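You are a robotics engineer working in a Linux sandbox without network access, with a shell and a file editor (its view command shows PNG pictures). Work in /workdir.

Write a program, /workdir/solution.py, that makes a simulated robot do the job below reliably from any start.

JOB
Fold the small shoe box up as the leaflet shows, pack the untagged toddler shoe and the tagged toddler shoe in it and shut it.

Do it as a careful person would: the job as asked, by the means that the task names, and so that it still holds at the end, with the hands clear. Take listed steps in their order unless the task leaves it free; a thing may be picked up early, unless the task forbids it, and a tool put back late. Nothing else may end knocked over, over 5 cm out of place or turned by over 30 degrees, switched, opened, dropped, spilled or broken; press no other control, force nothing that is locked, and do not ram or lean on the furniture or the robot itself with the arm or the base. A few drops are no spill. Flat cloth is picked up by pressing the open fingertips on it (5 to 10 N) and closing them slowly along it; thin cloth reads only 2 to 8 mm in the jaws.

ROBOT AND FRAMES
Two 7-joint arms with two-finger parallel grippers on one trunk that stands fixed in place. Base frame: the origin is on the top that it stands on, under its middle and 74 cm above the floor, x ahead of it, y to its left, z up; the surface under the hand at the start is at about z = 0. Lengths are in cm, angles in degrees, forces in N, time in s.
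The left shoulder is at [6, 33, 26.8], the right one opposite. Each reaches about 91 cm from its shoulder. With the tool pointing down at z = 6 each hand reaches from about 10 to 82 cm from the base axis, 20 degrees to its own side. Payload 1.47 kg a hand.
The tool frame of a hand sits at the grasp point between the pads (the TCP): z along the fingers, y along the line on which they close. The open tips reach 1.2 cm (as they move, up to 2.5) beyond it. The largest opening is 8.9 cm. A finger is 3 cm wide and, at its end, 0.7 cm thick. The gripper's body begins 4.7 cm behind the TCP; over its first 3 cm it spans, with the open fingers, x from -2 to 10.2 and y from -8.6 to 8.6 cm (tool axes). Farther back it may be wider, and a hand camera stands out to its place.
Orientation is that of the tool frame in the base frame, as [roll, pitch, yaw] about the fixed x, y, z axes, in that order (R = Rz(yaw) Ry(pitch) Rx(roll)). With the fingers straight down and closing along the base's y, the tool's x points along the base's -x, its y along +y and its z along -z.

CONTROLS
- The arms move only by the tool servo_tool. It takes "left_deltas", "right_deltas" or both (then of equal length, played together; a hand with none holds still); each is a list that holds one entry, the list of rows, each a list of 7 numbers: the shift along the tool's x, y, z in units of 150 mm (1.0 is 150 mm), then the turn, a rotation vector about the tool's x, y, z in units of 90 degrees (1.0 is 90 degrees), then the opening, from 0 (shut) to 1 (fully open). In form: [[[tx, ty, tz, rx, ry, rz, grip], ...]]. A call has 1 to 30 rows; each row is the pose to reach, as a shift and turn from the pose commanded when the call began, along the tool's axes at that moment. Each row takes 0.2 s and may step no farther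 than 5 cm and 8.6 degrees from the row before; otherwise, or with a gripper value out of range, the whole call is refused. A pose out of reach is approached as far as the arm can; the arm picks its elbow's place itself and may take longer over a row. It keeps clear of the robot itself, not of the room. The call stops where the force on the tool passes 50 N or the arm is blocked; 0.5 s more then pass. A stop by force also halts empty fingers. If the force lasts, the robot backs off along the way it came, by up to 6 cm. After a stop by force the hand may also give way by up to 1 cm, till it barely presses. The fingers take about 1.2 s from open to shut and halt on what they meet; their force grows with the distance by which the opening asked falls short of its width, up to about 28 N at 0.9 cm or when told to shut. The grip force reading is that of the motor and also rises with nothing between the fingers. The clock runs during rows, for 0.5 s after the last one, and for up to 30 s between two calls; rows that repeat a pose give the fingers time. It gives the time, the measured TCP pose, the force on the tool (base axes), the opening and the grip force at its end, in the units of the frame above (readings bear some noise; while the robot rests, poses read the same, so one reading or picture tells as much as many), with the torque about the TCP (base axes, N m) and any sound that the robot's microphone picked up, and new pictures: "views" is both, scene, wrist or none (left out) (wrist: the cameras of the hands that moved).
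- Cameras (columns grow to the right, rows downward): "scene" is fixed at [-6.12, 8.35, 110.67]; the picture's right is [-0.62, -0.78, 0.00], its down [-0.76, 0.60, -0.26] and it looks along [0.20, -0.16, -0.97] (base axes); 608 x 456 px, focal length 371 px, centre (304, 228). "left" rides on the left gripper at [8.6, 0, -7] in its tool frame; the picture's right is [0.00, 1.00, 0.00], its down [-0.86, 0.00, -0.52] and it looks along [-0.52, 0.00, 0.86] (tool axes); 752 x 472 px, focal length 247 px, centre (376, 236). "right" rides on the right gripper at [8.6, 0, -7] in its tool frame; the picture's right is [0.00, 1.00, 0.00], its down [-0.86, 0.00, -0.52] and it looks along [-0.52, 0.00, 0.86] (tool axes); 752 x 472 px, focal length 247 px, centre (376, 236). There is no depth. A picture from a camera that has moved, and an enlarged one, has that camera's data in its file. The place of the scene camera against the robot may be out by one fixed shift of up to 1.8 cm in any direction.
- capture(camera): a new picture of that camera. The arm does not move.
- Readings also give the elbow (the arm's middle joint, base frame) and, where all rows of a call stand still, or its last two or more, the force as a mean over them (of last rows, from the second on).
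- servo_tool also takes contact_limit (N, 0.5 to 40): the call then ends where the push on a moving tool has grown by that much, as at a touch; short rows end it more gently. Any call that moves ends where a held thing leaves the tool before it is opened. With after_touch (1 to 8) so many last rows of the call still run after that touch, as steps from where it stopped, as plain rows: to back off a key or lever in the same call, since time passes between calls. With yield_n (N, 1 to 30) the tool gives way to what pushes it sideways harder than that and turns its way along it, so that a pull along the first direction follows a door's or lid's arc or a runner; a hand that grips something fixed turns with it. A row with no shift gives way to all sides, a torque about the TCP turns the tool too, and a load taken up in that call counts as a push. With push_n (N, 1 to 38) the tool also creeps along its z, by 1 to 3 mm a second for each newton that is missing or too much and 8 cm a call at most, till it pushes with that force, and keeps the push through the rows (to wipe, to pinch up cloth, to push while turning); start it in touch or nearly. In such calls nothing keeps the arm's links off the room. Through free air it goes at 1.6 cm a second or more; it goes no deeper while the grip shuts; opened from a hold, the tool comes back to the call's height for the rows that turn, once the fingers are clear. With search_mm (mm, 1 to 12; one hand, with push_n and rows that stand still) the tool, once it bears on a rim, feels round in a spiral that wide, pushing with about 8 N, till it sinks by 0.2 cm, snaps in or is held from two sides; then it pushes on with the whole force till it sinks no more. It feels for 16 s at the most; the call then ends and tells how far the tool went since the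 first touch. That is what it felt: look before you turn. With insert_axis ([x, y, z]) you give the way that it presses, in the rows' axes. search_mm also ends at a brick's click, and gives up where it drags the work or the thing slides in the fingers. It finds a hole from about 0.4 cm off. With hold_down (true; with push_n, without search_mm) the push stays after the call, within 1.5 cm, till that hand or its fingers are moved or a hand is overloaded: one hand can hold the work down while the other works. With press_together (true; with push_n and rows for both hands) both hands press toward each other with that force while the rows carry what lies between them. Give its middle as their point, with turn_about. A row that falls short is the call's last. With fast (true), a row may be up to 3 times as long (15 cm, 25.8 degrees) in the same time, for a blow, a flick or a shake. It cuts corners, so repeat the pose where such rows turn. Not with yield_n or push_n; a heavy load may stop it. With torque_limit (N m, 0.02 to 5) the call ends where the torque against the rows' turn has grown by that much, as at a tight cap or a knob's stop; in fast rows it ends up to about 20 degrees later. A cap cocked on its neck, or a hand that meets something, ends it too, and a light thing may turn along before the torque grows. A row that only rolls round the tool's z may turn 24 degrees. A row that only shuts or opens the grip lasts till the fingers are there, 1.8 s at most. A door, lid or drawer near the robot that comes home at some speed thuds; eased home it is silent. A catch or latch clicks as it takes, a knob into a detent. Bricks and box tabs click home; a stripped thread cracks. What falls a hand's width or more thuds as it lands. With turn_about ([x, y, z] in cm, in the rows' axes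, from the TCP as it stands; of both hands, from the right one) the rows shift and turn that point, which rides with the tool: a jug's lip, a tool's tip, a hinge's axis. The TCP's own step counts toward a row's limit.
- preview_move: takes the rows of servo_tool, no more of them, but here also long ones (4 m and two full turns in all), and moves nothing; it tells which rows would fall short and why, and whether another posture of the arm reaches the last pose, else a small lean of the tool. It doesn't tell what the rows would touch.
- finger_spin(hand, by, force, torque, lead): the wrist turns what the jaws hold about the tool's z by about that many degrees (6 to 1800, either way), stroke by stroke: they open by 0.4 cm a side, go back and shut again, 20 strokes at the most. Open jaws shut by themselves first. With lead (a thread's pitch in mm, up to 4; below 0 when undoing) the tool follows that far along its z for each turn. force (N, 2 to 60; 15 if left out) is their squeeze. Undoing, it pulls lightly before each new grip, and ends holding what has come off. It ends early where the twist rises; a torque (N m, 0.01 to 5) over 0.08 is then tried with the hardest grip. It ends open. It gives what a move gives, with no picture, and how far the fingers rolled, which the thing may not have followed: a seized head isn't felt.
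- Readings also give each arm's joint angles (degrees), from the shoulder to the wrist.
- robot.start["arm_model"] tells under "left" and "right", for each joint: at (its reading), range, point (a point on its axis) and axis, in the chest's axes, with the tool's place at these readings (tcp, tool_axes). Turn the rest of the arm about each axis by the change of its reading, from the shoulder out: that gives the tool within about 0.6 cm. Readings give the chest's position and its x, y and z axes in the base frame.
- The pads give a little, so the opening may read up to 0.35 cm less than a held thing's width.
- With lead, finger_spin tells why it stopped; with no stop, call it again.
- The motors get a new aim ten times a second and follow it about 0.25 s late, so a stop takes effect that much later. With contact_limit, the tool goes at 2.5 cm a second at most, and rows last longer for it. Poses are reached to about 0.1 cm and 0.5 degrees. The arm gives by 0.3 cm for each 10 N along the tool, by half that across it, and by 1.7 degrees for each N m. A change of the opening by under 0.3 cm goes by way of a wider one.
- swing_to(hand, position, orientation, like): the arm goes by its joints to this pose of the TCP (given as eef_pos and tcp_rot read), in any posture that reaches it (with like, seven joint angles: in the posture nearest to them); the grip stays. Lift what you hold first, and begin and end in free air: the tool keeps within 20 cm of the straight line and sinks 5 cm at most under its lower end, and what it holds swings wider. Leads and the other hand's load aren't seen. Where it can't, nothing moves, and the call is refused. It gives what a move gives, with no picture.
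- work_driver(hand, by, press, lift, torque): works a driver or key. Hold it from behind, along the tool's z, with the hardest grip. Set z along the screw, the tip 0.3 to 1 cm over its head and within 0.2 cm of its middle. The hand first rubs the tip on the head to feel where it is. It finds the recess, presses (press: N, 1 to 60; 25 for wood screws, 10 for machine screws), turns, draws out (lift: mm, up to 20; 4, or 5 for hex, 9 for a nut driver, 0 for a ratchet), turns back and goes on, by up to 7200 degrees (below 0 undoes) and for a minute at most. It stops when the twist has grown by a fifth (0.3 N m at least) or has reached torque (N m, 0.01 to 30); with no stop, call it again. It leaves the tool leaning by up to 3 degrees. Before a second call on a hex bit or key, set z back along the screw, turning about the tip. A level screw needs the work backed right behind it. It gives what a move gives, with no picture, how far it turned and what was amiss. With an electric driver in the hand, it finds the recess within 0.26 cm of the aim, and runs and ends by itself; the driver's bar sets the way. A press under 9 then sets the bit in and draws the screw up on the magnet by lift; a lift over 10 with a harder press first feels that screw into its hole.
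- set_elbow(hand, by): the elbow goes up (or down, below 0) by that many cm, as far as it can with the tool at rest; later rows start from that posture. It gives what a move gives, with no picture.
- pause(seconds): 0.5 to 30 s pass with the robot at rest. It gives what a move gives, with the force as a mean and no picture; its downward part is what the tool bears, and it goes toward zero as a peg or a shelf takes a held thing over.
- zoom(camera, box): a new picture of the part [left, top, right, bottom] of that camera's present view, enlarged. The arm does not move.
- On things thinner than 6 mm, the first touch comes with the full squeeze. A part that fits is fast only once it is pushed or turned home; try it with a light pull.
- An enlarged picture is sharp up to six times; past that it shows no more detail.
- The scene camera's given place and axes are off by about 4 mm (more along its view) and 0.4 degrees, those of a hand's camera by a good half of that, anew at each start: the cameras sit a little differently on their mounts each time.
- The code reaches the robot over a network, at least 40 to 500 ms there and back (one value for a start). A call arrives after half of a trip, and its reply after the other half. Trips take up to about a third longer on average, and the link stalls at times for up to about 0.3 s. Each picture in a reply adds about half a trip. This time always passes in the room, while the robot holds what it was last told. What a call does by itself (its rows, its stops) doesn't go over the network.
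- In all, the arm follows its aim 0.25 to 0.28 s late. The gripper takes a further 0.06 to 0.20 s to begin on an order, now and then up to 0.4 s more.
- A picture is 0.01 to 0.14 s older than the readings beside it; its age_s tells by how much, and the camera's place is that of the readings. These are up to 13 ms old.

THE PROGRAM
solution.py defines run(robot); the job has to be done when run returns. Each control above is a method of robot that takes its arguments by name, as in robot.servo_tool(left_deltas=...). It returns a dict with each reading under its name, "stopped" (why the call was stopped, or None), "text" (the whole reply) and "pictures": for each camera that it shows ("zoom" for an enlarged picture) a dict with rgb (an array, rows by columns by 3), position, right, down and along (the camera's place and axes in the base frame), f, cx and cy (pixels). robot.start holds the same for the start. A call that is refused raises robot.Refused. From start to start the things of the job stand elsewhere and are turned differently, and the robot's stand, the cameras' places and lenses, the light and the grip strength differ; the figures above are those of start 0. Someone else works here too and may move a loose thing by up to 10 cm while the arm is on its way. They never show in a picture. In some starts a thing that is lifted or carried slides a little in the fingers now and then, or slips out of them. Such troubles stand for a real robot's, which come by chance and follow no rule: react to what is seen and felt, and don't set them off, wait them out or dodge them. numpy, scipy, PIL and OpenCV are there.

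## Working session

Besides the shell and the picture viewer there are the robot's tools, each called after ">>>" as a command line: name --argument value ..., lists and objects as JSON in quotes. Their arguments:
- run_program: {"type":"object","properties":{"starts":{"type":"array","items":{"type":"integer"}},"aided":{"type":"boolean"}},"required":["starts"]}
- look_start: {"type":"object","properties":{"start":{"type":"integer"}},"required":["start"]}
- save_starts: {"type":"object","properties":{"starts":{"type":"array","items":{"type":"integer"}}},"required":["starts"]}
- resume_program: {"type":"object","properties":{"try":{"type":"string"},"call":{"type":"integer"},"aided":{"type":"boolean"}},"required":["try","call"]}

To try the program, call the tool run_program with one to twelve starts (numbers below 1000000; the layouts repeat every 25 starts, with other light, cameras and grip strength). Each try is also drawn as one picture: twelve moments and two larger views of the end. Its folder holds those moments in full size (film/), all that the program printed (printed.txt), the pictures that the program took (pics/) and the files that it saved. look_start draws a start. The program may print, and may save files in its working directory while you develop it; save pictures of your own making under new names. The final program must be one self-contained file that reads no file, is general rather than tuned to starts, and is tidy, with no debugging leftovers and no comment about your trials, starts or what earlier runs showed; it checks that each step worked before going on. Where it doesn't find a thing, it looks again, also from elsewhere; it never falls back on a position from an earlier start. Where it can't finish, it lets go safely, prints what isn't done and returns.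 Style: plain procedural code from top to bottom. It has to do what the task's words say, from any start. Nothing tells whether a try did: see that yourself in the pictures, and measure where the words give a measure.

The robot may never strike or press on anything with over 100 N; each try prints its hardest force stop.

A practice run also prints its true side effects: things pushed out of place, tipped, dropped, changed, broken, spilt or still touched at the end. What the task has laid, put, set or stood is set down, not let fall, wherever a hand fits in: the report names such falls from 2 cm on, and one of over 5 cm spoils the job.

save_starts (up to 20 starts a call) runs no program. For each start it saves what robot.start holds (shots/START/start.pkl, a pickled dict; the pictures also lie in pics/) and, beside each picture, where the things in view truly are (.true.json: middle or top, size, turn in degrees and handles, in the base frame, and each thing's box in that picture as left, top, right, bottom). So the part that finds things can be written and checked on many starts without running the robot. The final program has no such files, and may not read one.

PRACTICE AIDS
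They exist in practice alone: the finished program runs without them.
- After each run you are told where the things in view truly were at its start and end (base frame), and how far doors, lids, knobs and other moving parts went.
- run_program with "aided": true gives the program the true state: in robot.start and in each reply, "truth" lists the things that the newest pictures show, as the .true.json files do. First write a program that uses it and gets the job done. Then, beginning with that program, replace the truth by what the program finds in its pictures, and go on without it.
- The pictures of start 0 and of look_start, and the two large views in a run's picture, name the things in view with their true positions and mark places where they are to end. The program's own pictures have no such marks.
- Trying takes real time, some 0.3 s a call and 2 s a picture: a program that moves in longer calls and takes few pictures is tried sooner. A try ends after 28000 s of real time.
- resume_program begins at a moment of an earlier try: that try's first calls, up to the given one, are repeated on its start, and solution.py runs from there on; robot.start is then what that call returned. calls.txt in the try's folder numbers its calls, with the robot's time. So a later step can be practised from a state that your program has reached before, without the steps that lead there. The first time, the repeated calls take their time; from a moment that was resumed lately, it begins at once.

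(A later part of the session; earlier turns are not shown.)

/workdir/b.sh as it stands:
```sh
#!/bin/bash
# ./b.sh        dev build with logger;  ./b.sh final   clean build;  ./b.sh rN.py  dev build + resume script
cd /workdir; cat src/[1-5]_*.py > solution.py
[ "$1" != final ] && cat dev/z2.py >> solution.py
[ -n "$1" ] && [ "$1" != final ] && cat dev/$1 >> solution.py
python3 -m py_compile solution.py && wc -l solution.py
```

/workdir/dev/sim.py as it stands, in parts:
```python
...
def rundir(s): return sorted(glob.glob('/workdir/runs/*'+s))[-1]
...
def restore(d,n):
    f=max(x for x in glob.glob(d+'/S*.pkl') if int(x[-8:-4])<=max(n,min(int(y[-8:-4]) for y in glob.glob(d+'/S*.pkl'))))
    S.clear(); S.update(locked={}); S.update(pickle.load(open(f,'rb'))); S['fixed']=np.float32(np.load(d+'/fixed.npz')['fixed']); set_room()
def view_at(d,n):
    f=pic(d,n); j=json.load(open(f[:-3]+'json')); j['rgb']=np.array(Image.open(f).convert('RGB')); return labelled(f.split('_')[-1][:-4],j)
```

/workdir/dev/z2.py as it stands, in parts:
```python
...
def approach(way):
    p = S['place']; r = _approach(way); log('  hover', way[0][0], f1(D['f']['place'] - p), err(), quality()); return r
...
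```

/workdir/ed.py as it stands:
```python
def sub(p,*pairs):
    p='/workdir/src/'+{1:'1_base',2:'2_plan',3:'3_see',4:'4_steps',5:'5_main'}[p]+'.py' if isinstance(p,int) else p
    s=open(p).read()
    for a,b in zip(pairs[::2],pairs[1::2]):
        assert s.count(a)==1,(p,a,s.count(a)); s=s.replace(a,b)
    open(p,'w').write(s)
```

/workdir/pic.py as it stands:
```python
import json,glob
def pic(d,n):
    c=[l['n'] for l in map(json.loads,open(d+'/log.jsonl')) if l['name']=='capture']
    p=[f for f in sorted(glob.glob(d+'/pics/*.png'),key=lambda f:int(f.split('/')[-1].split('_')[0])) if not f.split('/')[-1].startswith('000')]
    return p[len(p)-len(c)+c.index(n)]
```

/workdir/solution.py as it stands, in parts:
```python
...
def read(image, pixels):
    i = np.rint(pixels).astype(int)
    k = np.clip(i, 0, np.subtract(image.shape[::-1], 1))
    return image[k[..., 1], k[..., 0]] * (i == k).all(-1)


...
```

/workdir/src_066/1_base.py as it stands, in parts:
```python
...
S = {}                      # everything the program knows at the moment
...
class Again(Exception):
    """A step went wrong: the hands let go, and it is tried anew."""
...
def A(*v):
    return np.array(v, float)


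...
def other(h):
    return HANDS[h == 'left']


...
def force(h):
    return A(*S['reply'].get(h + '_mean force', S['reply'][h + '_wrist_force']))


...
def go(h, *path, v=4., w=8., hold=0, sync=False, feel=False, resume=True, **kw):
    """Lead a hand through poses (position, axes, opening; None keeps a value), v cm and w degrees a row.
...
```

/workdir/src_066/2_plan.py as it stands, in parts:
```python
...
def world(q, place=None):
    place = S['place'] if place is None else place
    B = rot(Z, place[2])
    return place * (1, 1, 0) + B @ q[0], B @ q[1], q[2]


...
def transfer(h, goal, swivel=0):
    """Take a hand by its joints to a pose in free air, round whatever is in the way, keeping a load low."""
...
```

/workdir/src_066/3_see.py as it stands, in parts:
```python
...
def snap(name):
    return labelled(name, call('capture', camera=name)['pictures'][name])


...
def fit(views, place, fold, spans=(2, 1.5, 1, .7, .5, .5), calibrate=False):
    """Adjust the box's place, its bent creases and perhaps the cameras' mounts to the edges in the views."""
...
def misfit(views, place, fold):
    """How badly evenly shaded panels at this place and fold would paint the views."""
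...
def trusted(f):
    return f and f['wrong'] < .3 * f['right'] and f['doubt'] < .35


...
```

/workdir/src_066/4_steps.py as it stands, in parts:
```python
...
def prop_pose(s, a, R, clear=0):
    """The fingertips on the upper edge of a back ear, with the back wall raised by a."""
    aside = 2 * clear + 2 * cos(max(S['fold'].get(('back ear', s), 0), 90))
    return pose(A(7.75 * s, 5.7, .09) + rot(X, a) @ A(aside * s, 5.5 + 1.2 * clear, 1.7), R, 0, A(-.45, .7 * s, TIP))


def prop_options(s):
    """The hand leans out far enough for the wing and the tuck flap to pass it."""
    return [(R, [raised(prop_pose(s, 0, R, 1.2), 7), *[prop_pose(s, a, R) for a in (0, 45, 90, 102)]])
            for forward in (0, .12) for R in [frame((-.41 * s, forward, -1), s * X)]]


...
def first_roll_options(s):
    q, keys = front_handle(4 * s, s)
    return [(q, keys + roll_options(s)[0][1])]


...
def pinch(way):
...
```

```bash
cd /workdir && python3 lt.py 066_start38 380 735 lr 2>&1 | tail -2 | cut -c1-150; for s in 23 24 38 39 40 41 42 43 44 45; do a=$(grep -E "== folding the crease \('outer', 1\)" runs/066_start$s/log.txt | tail -1 | cut -d' ' -f1); b=$(awk -v a=$a '$1>a && /hover r/ {print $1}' runs/066_start$s/log.txt | head -4 | tr '\n' ' '); echo "== $s $a: $b"; for c in $b; do python3 lt.py 066_start$s $c $((c+12)) lr 2>/dev/null; done | grep -oE "^[0-9]+|r\(-[78]\.[0-9],[2345]\.[0-9],[456]\.[0-9]\) F\([-0-9,]+\)" | grep "^r" | uniq | head -7 | tr '\n' ' '; echo; done
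```

```text
686 t1269 sw l(-14.4,-4.6,41.8) F(-0,1,0) w8.9 r(-28.5,-32.0,35.6) F(-0,-0,0) w0.0  
687 t1271 sw l(-14.5,-4.5,42.8) F(-1,-0,0) w8.9 r(-28.5,-32.0,35.6) F(-1,-0,-1) w0.0  
== 23 409: 416 439 480 525 
r(-8.0,4.3,6.2) F(0,-0,12) r(-8.1,3.6,6.1) F(-0,-0,12) r(-8.2,3.4,6.0) F(0,-1,11) r(-8.2,3.3,5.9) F(-1,1,13) r(-8.2,3.3,5.9) F(-1,-0,13) r(-8.2,3.3,5.9) F(-2,-0,13) r(-8.2,3.3,5.9) F(-0,-0,12) 
== 24 445: 490 532 574 616 
r(-7.9,4.6,6.2) F(0,1,9) r(-7.9,3.9,6.1) F(-0,-0,10) r(-7.9,3.5,5.9) F(-0,-1,10) r(-7.9,3.4,5.9) F(-0,-1,11) r(-8.0,3.4,5.9) F(-0,-1,13) r(-8.0,3.4,5.9) F(-1,-1,13) r(-8.0,3.4,5.9) F(-2,-2,12) 
== 38 458: 493 
r(-8.1,4.5,5.6) F(-0,0,5) r(-8.1,4.0,5.1) F(-0,-0,-0) r(-8.1,4.0,5.1) F(0,0,-0) r(-8.1,4.0,5.1) F(-0,-0,0) 
== 39 503: 561 619 660 754 
r(-7.9,4.5,6.2) F(0,1,11) r(-7.9,3.7,6.1) F(-2,0,12) r(-7.9,3.5,6.0) F(-2,2,12) r(-7.9,3.4,6.0) F(-1,0,11) r(-7.9,3.4,5.9) F(-1,0,10) r(-7.9,3.4,5.9) F(-1,-1,11) r(-7.9,3.4,5.9) F(-0,-0,11) 
== 40 435: 440 463 505 550 
r(-8.1,4.2,6.2) F(-0,0,11) r(-8.0,3.6,6.1) F(-0,-0,9) r(-8.1,3.3,5.9) F(0,-1,10) r(-8.1,3.3,5.9) F(0,-2,13) r(-8.1,3.3,5.9) F(0,-3,12) r(-8.1,3.3,5.9) F(1,-3,13) r(-8.1,3.3,5.9) F(0,-2,12) 
== 41 425: 443 485 528 534 
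r(-7.8,4.3,6.2) F(0,1,10) r(-7.9,3.6,6.0) F(0,-1,9) r(-7.9,3.4,6.0) F(-0,-1,9) r(-7.9,3.3,5.9) F(0,-2,11) r(-7.9,3.3,5.8) F(-0,-3,13) r(-7.9,3.3,5.8) F(-1,-3,13) r(-7.9,3.3,5.8) F(-0,-2,14) 
== 42 543: 586 646 672 761 
r(-7.9,4.3,6.1) F(-1,1,11) r(-7.9,3.6,6.0) F(-2,-0,11) r(-7.9,3.5,5.9) F(-2,2,11) r(-7.9,3.4,5.9) F(-3,2,12) r(-7.9,3.4,5.8) F(-2,1,12) r(-7.9,3.4,5.8) F(-2,0,12) r(-7.9,3.4,5.8) F(-2,1,12) 
== 43 433: 466 527 554 639 
r(-7.9,4.5,6.2) F(-0,1,7) r(-8.0,3.8,6.0) F(0,-0,8) r(-8.0,3.5,5.9) F(-0,-0,9) r(-8.0,3.5,5.8) F(-1,2,12) r(-8.0,3.5,5.8) F(-2,0,11) r(-8.0,3.5,5.8) F(-2,1,14) r(-8.0,3.5,5.8) F(-1,1,13) 
== 44 524: 552 612 640 669 
r(-8.0,4.3,6.2) F(-0,1,9) r(-8.0,3.7,6.1) F(0,-1,10) r(-8.1,3.3,5.9) F(0,-1,10) r(-8.1,3.3,5.9) F(-0,-2,11) r(-8.0,3.3,5.9) F(-1,-1,13) r(-8.0,3.3,5.9) F(-0,-2,13) r(-8.0,3.3,5.9) F(-0,-1,12) 
== 45 548: 612 650 708 762 
r(-7.8,4.5,6.3) F(-0,1,12) r(-7.9,3.9,6.1) F(-1,0,10) r(-7.8,3.6,5.9) F(-2,0,11) r(-7.8,3.5,5.8) F(-2,0,11) r(-7.8,3.4,5.7) F(-2,0,12) r(-7.8,3.4,5.7) F(-2,-0,11) r(-7.8,3.4,5.7) F(-1,-0,12) 
```

```bash
cd /workdir && sed -n '180,206p;218,247p' src/4_steps.py; sed -n '/^def look(/,/^def [a-z_]*(.*/p' src/3_see.py; sed -n '/^def fit(/,/^def [a-z_]*(.*/p' src/3_see.py | head -60; sed -n '/^def lift(/,/^def [a-z_]*(.*/p' src/[12]_*.py; awk '$1>=693 && $1<=722' runs/066_start45/log.txt | cut -c1-120
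```

```text
def approach(way):
    """Bring a hand over its work, and see from there whether the box is still in its place."""
    h, what, keys, swivel = way
    for _ in range(2):
        transfer(h, world(keys[0]), swivel)
        go(h, world(keys[0]), hold=1, sync=True)
        place, views = S['place'], [snap(h)]
        f = fit(views, place, S['fold'])
        shift = norm((f['place'] - place) * (1, 1, .2))[0]
        if trusted(f) and shift < 1.5:
            S['place'] = place + (f['place'] - place) * (.55 if shift < .4 + 2 * f['doubt'] else 1)
        elif trusted(f) or f['wrong'] > max(25, .6 * f['right']):
            if S[other(h)][0][2] < 9:
                if trusted(f):
                    S['place'] = f['place']
                    break
                raise Again('the box is not as it should be')
            look(views=views + [snap(other(h))])
            if norm((S['place'] - place) * (1, 1, .2)) > 1.5:
                raise Again('the box has been moved')
            if norm(S[h][0] - world(keys[0])[0]) > 3:
                park(other(h), way_balls(way))
                continue
        break
    return h, what


def pinch(way):
    h, q = approach(way)
    go(h, world(way[2][1]), v=2, hold=1)
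    go(h, world((q[0] + (way[2][1][0] - q[0]) / 4, q[1], .2)), v=.2, hold=1)
    go(h, world(q), hold=3)
    if not .08 < width(h) < 1.3:
        raise Again('the jaws missed the card')
    return h, q


def press(way):
    if way[2][0][2]:
        h, q = pinch(way)
    else:
        h, q = approach(way)
        go(h, world(raised(q, .8)), hold=1, sync=True)
        go(h, world(q), v=.25, hold=2)
    S['holder'] = h, 12 if way[2][0][2] else 20
    bear_down()


def unpress(h):
    S['holder'] = None
    if width(h) > .12:
        S[h] = *measured(h), 0
        grip(h, .3)
    lift(h, 3)
    lift(h, 7)


def look(expected=None, views=None):
    """Find the box's place and creases. The creases that are expected to have moved are sought at all angles."""
    views = views or [snap(h) for h in HANDS]
    before = {**dict.fromkeys(expected or (), 0), **S['fold']}
    after = {**before, **(expected or {})}
    for attempt in range(5):
        found = []
        partly = {k: .75 * before[k] + .25 * after[k] for k in after}
        for fold in (after, before, partly)[:1 + bool(expected) * (1 + (attempt > 1))]:
            f = fit(views, S['place'], fold)
            f = f if trusted(f) or not attempt else find_box(views, fold) or f
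            found.append((misfit(views, f['place'], {**fold, **f['fold']}), f['place'], {**fold, **f['fold']}))
        _, place, fold = min(found, key=lambda f: f[0])
        for name in expected or ():
            fold[name] = min([fold[name], *np.arange(-30 * (name == 'lid'), 136, 7.5)],
                             key=lambda a: misfit(views, place, {**fold, name: a}) + 3 * abs(a - fold[name]))
        unsure = expected and attempt < 2 and abs(misfit(views, place, before) - misfit(views, place, after)) < 150
        f = fit(views, place, fold, calibrate=not fold.get('back'))
        if trusted(f) and not unsure:
            S.update(place=f['place'], fold={**fold, **f['fold']})
            if not fold.get('back'):
                S.update({'mounts': f['mounts'], 'mounts known': f['known']})
            return
        middle = placed(S['place'][None], card_points(after).mean(0)[None])[0, 0, :2]
        views = views[-1:] + [view_of(middle if attempt < 3 else A(28, 8), 32 + 3 * attempt, views)]
    raise Stuck('the box cannot be made out')


def look_at_shoe(shoe, views):
def fit(views, place, fold, spans=(2, 1.5, 1, .7, .5, .5), calibrate=False):
    """Adjust the box's place, its bent creases and perhaps the cameras' mounts to the edges in the views."""
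    names = [k for k in fold if fold[k] and k not in S['locked']]
    x = start = np.r_[place, [fold[k] for k in names], S['mounts']]
    n = 3 + len(names)
    prior = np.diag(np.r_[.5, .5, .05, [.04] * len(names), [1e6] * 12])
    if calibrate:
        prior[n:, n:] = S['mounts known']

    def corners_of(x):
        return corners_at(x[:3], {**fold, **dict(zip(names, x[3:n]))})
    for span in spans:
        trials = [x, *(x + .01 * np.eye(len(x))[:None if calibrate else n])]
        corners = [corners_of(t) for t in trials[:n + 1]]
        corners += corners[:1] * (len(trials) - n - 1)
        known, pull, right, wrong = prior.copy(), prior @ (start - x), 0, 0
        for view in views:
            k, normal, offset, rim, bad = matches(view, corners[0], x[n:], span)
            moved = A(*[dot(project(view, EDGES[k] @ c, t[n:])[0], normal)[:, 0] for c, t in zip(corners, trials)])
            J = np.pad((moved[1:] - moved[0]).T / .01, ((0, 0), (0, len(x) + 1 - len(trials))))
            scale = project(view, EDGES[k] @ corners[0], x[n:])[1][:, 0]
            weight = np.where(rim, 1, .4) / (2 + (.2 * scale) ** 2) / (1 + (offset / (1 + .3 * span * scale)) ** 2) ** 2
            known, pull = known + J.T * weight @ J, pull + J.T * weight @ offset
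            right, wrong = right + rim.sum(), wrong + bad
        x = x + np.linalg.solve(known, pull)
    spread = np.linalg.inv(known)
    return dict(place=x[:3], fold=dict(zip(names, x[3:n])), mounts=x[n:], known=np.linalg.inv(spread[n:, n:]), right=right, wrong=wrong,
                doubt=np.sqrt(np.diag(spread)[:3] @ (1, 1, .04)))


def misfit(views, place, fold):
def lift(h, dz):
    go(h, (S[h][0] + dz * Z,), hold=1, sync=True, feel=True)


# ---------------------------------------------------------------- the blank
# Box frame: u across the base, v toward the lid, z up. A place is (x, y, yaw) of that frame.

def mirrored(*half):
695 t1313 look 29.7,16.5,89.3  r239 w14 d0.06
695 t1313 arranged m1.8 [('l', 0), ('r', 0)] cpu4
699 t1318   hover l 0.1,0.1,0.2  r100 w2 d0.08
708 t1333   hover r -0.2,-0.0,0.0  r76 w7 d0.10
721 t1357   hover l 0.1,0.1,-0.3  r35 w11 d0.21
```

```bash
cd /workdir && python3 - <<'E'
from ed import sub
sub(4, '''def prop_pose(s, a, R, clear=0):''', '''def prop_pose(s, a, R, clear=0, radius=5.5):''',
 '''A(aside * s, 5.5 + 1.2 * clear, 1.7)''', '''A(aside * s, radius + 1.2 * clear, 1.7)''',
'''def check_prop(h, least=4):
    if force(h)[2] < least:
        raise Again('the finger slid off the back ear')


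def raise_back(how, s):
    """Stand the back wall up by its ear on side s, and hold the box down there."""
    b, q = pinch(how['work'])
    h, R = approach(how['aid'])
    angles = np.linspace(max(S['fold'].get('back', 0) - 5, 0), 90, 10)
    start, beside = prop_pose(s, angles[0], R), prop_pose(s, angles[0], R, 1.2)
''', '''def prop_back(h, R, s, radius):
    """Drive the back wall up by its ear on side s. True if the fingers end up bearing on the ear."""
    angles = np.linspace(max(S['fold'].get('back', 0) - 5, 0), 90, 10)
    start, beside = prop_pose(s, angles[0], R, 0, radius), prop_pose(s, angles[0], R, 1.2)
''',
'''    go(h, *[world(prop_pose(s, a, R)) for a in angles[1:]], v=.4, hold=2)
''', '''    go(h, *[world(prop_pose(s, a, R, 0, radius)) for a in angles[1:]], v=.4, hold=2)
''',
'''(angles[0] < 20)''', '''(angles[0] < 28)''',
'''            check_prop(h, 1.5)
    S['holder'] = h, 15
''', '''            if force(h)[2] < 1.5:
                return False
    return True


def raise_back(how, s):
    """Stand the back wall up and hold the box down by its ear. The front wall stays pinched until that has worked."""
    b, _ = pinch(how['work'])
    for radius in (5.5, 5.25, 5.25, 5.1):
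        h, R = approach(how['aid'])
        if prop_back(h, R, s, radius):
            break
        go(h, (S[h][0] - 9 * S[h][1][:, 2],), v=1.5, hold=1, sync=True)
        views = [snap(h), snap(b)]
        transfer(h, world(how['aid'][2][0]), how['aid'][3])
        views.append(snap(h))
        S['fold']['back'] = min(range(3, 60, 3), key=lambda a: misfit(views, S['place'], {**S['fold'], 'back': a}))
        f = fit(views, S['place'], S['fold'])
        if trusted(f):
            S.update(place=f['place'], fold={**S['fold'], **f['fold']})
    else:
        raise Again('the finger slid off the back ear')
    S['holder'] = h, 15
''',
'''        if s > 0:
            check_prop(other(h))
''', '''        if s > 0 and force(other(h))[2] < 4:
            raise Again('the finger slid off the back ear')
''')
E
grep -n "check_prop" src/*.py dev/z2.py s3.py; sed -n '/^def transfer(/,/^def [a-z_]*(.*/p' src/[12]_*.py; sed -n '/^def snap(/,/^def [a-z_]*(.*/p' src/[123]_*.py | head -20; cat off.sh; cat s3.py | head -60; sed -n '/^def misfit(/,/^def [a-z_]*(.*/p' src/3_see.py
```

```text
def transfer(h, goal, swivel=0):
    """Take a hand by its joints to a pose in free air, round whatever is in the way, keeping a load low."""
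    if goal[2] < S[h][2] - .01:
        grip(h, goal[2], 0)
    q0, q1 = joints(h), posture(h, goal[0], goal[1], swivel)
    low, high = A(*S['model'][h]['range']).T
    m0, m1 = posture_room(h, A(q0, q1)) - .3
    t = np.linspace(0, 1, 9)[:, None]
    part = np.r_[t, t + 1, t + 2] / 3
    enough = np.minimum(2.2, np.minimum(m0 + 5 * part ** 2, m1 + 5 * (1 - part) ** 2))
    best, straight, arched = (np.inf,), np.linspace(q0, q1, 4), A(q0, posture_above(h, q0), posture_above(h, q1), q1)
    for n, spread in enumerate((0, 0, 10, 6, 20, 12, 30, 20, 40, 30, 20, 12, 8, 5, 3)):
        around = (straight, arched)[n % 2] if n < 10 else best[3]
        via = around + RANDOM.normal(0, spread, (40 if spread else 1, 4, 7)) * A(0, 1, 1, 0)[:, None]
        if n:
            via[:, 1:3] = np.clip(via[:, 1:3], np.maximum(low + 3, (-180, -52, -180, 30, -100, 0, -180)), high - 8)
        q = (via[:, :3, None] * (1 - t) + via[:, 1:, None] * t).reshape(-1, 7)
        room = posture_room(h, q).reshape(len(via), *enough.shape)
        lack = np.maximum(enough - room, 0)
        height = forward(h, q)[0][:, 2].reshape(len(via), -1).max(1) if S['load'] == h else 0
        cost = lack.max((1, 2)) + lack.sum((1, 2)) / 12 + 1e-4 * np.abs(np.diff(via, axis=1)).sum((1, 2)) + height / 50
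        k = np.argmin(cost)
        if cost[k] < best[0]:
            best = cost[k], via[k, 1:] if n or np.abs(q1 - q0).max() > 90 else [q1], (np.minimum(enough, 0) - room[k]).max(), via[k]
        if not lack[k].any() and (S['load'] != h or not n):
            break
    if best[2] > 1 or m1[0] < -2.5:
        raise Again('no free way for the %s arm' % h)
    for q in best[1]:
        if np.abs(q - joints(h)).max() > 1:
            swing(h, q)
    if goal[2] > S[h][2] + .01:
        grip(h, goal[2], 0)


def way_balls(way, places=None):
def snap(name):
    return labelled(name, call('capture', camera=name)['pictures'][name])


def project(view, P, mounts=None):
#!/bin/bash
cd /workdir; f=/tmp/o_$$.py; cat src/[1-5]_*.py dev/sim.py dev/$1 > $f; shift; OMP_NUM_THREADS=1 OPENBLAS_NUM_THREADS=1 python3 $f "$@"
def misfit(views, place, fold):
    """How badly evenly shaded panels at this place and fold would paint the views."""
    corners, cost = corners_at(place, fold), 0
    for view in views:
        index, card, table, shade = (m[::2, ::2].ravel() for m in (painted(view, corners), view['card'], view['table'], view['shade']))
        level = np.bincount(index, card * shade) / (np.bincount(index, card) + 1e-6)
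        cost += np.where(index > 0, table + card * np.minimum(np.abs(shade - level[index]), .6), card).sum()
    return cost


def seen(views, P, *names):grep: s3.py: No such file or directory
cat: s3.py: No such file or directory
```

```bash
cd /workdir && cat > /tmp/pre.py <<'E'
_pb = prop_back
_cnt = [0]
def prop_back(*a):
    r = _pb(*a); _cnt[0] += 1
    print('PROP', a[3], r, S['fold'].get('back'), flush=True)
    return r and _cnt[0] > 1
E
cat /tmp/pre.py dev/s3.py > dev/s3b.py; (timeout 240 ./off.sh s3b.py 1 8 > /tmp/dry.txt 2>&1; grep -nE "PROP|Trace|Error|Not done|AGAIN" /tmp/dry.txt | head; tail -3 /tmp/dry.txt | cut -c1-200) ; ./b.sh final; python3 - <<'E'
import ast,re
src=open('/workdir/solution.py').read()
t=ast.parse(src)
names=[n.name for n in t.body if isinstance(n,(ast.FunctionDef,ast.ClassDef))]
for n in t.body:
    if isinstance(n,ast.Assign):
        for x in ast.walk(n.targets[0]):
            if isinstance(x,ast.Name): names.append(x.id)
print('unused',[n for n in names if len(re.findall(r'\b'+n+r'\b',src))<2])
print('prints',[l.strip()[:80] for l in src.splitlines() if 'print(' in l or 'open(' in l or 'truth' in l or l.startswith(('import','from'))])
print('sus',[l.strip()[:100] for l in src.splitlines() if re.search(r'(?i)\b(trial |debug|todo|start \d|run \d|earlier|tested)',l)])
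print('maxlen',max(map(len,src.splitlines())))
E
head -30 solution.py
```

```text
L 8 {l 18,14>34,38 L33} {r 21,-38>23,-50 L35}... front fe+. fe- be+ be- i-. i+. tuck w+ w- o+. o+ o-. o-:0.3@35,8,119 pack pack. shut | drags 9 93s
maxrss MB 226
1723 solution.py
unused ['run']
prints ['import re', 'from contextlib import suppress', 'import cv2', 'import numpy as np', 'from scipy.optimize import minimize', 'from scipy.spatial.transform import Rotation as Rot', 'def footprint(shoe):', "things = [(footprint(shoe), 5.5) for shoe in S['shoes'] if shoe is not wanted an", 'score[footprint(shoe) < 2] = 0', 'solid &= footprint(shoe) > 3', "print('Not done: the job stopped while %s (%s).' % (S['doing'], reason))"]
sus ['def view_of(xy, height, earlier):', '"""A picture from above a spot, taken from where the earlier ones were not."""', 'for view in earlier:']
maxlen 159
"""Fold a shoe box from its flat blank, pack two toddler shoes in it and shut it.

The hand cameras map the table and follow the box by fitting a model of its panels. For each step the
program judges where the two arms have room, drags the box there if need be, makes the fold and looks
at the result.
"""
import re
from contextlib import suppress

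import cv2
import numpy as np
from scipy.optimize import minimize
from scipy.spatial.transform import Rotation as Rot

S = {}                      # everything the program knows at the moment
HANDS = ('left', 'right')
TIP = 2.43                  # shut fingertips beyond the TCP
OPEN = 8.88
RANDOM = np.random.default_rng(1)


class Stuck(Exception):
    """The job cannot be carried on."""


    """A step went wrong: the hands let go, and it is tried anew."""


# ---------------------------------------------------------------- geometry
```

```bash
cd /workdir && cat dev/s3.py | cut -c1-170 | head -50; grep -nE "^def |^class |    def " dev/sim.py | tr '\n' ' ' | cut -c1-900
```

```text
def aside(shoe):
    for _ in range(4):
        set_room(shoe); r=better_spot(shoe); set_room()
        if not r: return
        print(' {%s %d,%d>%d,%d L%d}'%(r[1][0][0],*shoe['place'][:2].round(),*r[0][:2].round(),np.degrees(np.arccos(-r[1][1][1][2,2]))),end=''); shoe['place']=r[0]; set_r
def drag(way,end):
    path=legs(S['place'],end[None])[0]; S['place']=end+RANDOM.normal(0,(.2,.2,.3)) if way[2][0][2] else path[0]+(path[-1]-path[0])*.7; print('.',end='',flush=True); S['dr
def dry(steps,name):
    try: arrange(steps)
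    except Again: pass
    m=judge(steps[0],S['place'][None])[0][0]
    print(' %s'%name+(':%.1f@%d,%d,%d'%(m,*S['place']) if m<.3 else ''),end='',flush=True)
    if m<-1.5: raise Stuck
RANDOM=np.random.default_rng(int(sys.argv[1]))
for n in map(int,sys.argv[2:]):
  with suppress(Stuck):
    layout(n); st=folding_stages(); t=time.time(); S['centre']=work_centre(st[1][3]); print('L',n,end='')
    for shoe in S['shoes']: aside(shoe)
    for k,s in enumerate(st):
        dry([x[3] for x in st[k:k+3]],nm(s[0])); S['fold'].update(s[2])
    for k,shoe in enumerate(S['shoes']):
        aside(shoe)
        dry([packing_step(shoe,not k),*[packing_step(s,False) for s in S['shoes'][k+1:]],closing_step()],'pack'); shoe['lane']=3-5*k; set_room()
    dry([closing_step()],'shut')
  print(' | drags',S.get('drags'),'%.0fs'%(time.time()-t))
import resource; print('maxrss MB',resource.getrusage(resource.RUSAGE_SELF).ru_maxrss//1024)
4:def truth(n): 11:def layout(n): 13:    def rect(c,yaw,size): return np.maximum.accumulate((np.abs((GRID-c[:2])@rot(Z,yaw)[:2,:2])<=A(*size)/2+.3).all(-1)) 20:def park(*a): pass 21:def drag(way,end): 23:def nm(k): return k if isinstance(k,str) else ''.join(w[0] for w in k[0].split())+'+-'[k[1]<0] 24:def dry(steps,name): 32:def rundir(s): return sorted(glob.glob('/workdir/runs/*'+s))[-1] 33:def calls(d): return [json.loads(l) for l in open(d+'/log.jsonl')] 34:def restore(d,n): 37:def view_at(d,n): 
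```

```bash
cd /workdir && sed -n '32,45p' dev/sim.py | cut -c1-220; ls runs/066_start45/S0[67]*.pkl | tr '\n' ' '; cat > dev/s30.py <<'E'
d=rundir('066_start45')
import glob as G
ns=sorted(int(f[-8:-4]) for f in G.glob(d+'/S*.pkl'))
restore(d,max(n for n in ns if n<=699))
print('back',S['fold']['back'],S['place'])
V={'right':view_at(d,708),'left':view_at(d,699)}
how={'work':('left',)+tuple(first_roll_options(1)[0])+(0,),'aid':('right',)+tuple(prop_options(-1)[0])+(0,)}
log=[]
def go(h,*p,**k): log.append('go'); return True
def transfer(h,g,s=0): log.append('transfer'); assert len(g)==3
def snap(h): return V[h]
def pinch(w): return w[0],w[1]
def grip(*a): pass
def measured(h): return S[h][:2]
F=iter([5,0]+[14]*99)
def force(h): return A(0,0,next(F))
_pb=prop_back
def prop_back(*a):
    print('prop radius',a[3],'back',S['fold']['back'],S['place']); r=_pb(*a); print(r); return r
raise_back(how,-1); print(S['holder'],len(log))
E
./off.sh s30.py 2>&1 | tail -12 | cut -c1-200
```

```text
def rundir(s): return sorted(glob.glob('/workdir/runs/*'+s))[-1]
def calls(d): return [json.loads(l) for l in open(d+'/log.jsonl')]
def restore(d,n):
    f=max(x for x in glob.glob(d+'/S*.pkl') if int(x[-8:-4])<=max(n,min(int(y[-8:-4]) for y in glob.glob(d+'/S*.pkl'))))
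    S.clear(); S.update(locked={}); S.update(pickle.load(open(f,'rb'))); S['fixed']=np.float32(np.load(d+'/fixed.npz')['fixed']); set_room()
def view_at(d,n):
    f=pic(d,n); j=json.load(open(f[:-3]+'json')); j['rgb']=np.array(Image.open(f).convert('RGB')); return labelled(f.split('_')[-1][:-4],j)
runs/066_start45/S0734.pkl runs/066_start45/S0775.pkl Traceback (most recent call last):
  File "/tmp/o_7794.py", line 1766, in <module>
    print('back',S['fold']['back'],S['place'])
                 ~~~~~~~~~^^^^^^^^
KeyError: 'back'
```

```bash
cd /workdir && sed -i "s/^print('back'.*/S['place']=A(29.7,16.6,89.3); S['fold'].update({'back':20,('outer',1):38,('inner',1):59,('wing',1):97}); print(S['fold'])/" dev/s30.py && ./off.sh s30.py 2>&1 | tail -12 | cut -c1-400
```

```text
{('outer', 1): 38, ('inner', 1): 59, ('wing', -1): np.float64(95.18251276447032), ('wing', 1): 97, 'tuck': np.float64(77.62413640708073), ('inner', -1): np.float64(90.16160199949414), ('back ear', -1): np.float64(93.10113133840399), ('back ear', 1): np.float64(92.79319662745964), ('front ear', -1): np.float64(91.69987489228129), ('front ear', 1): np.float64(88.39501089605122), 'front': np.float64(
prop radius 5.5 back 20 [29.7 16.6 89.3]
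False
prop radius 5.25 back 40.834105396028185 [29.6 16.5 89.3]
True
('right', 15) 14
```

```bash
cd /workdir && ./b.sh final && cp solution.py final_067.py && cp -r src src_067
```

```text
1723 solution.py
```

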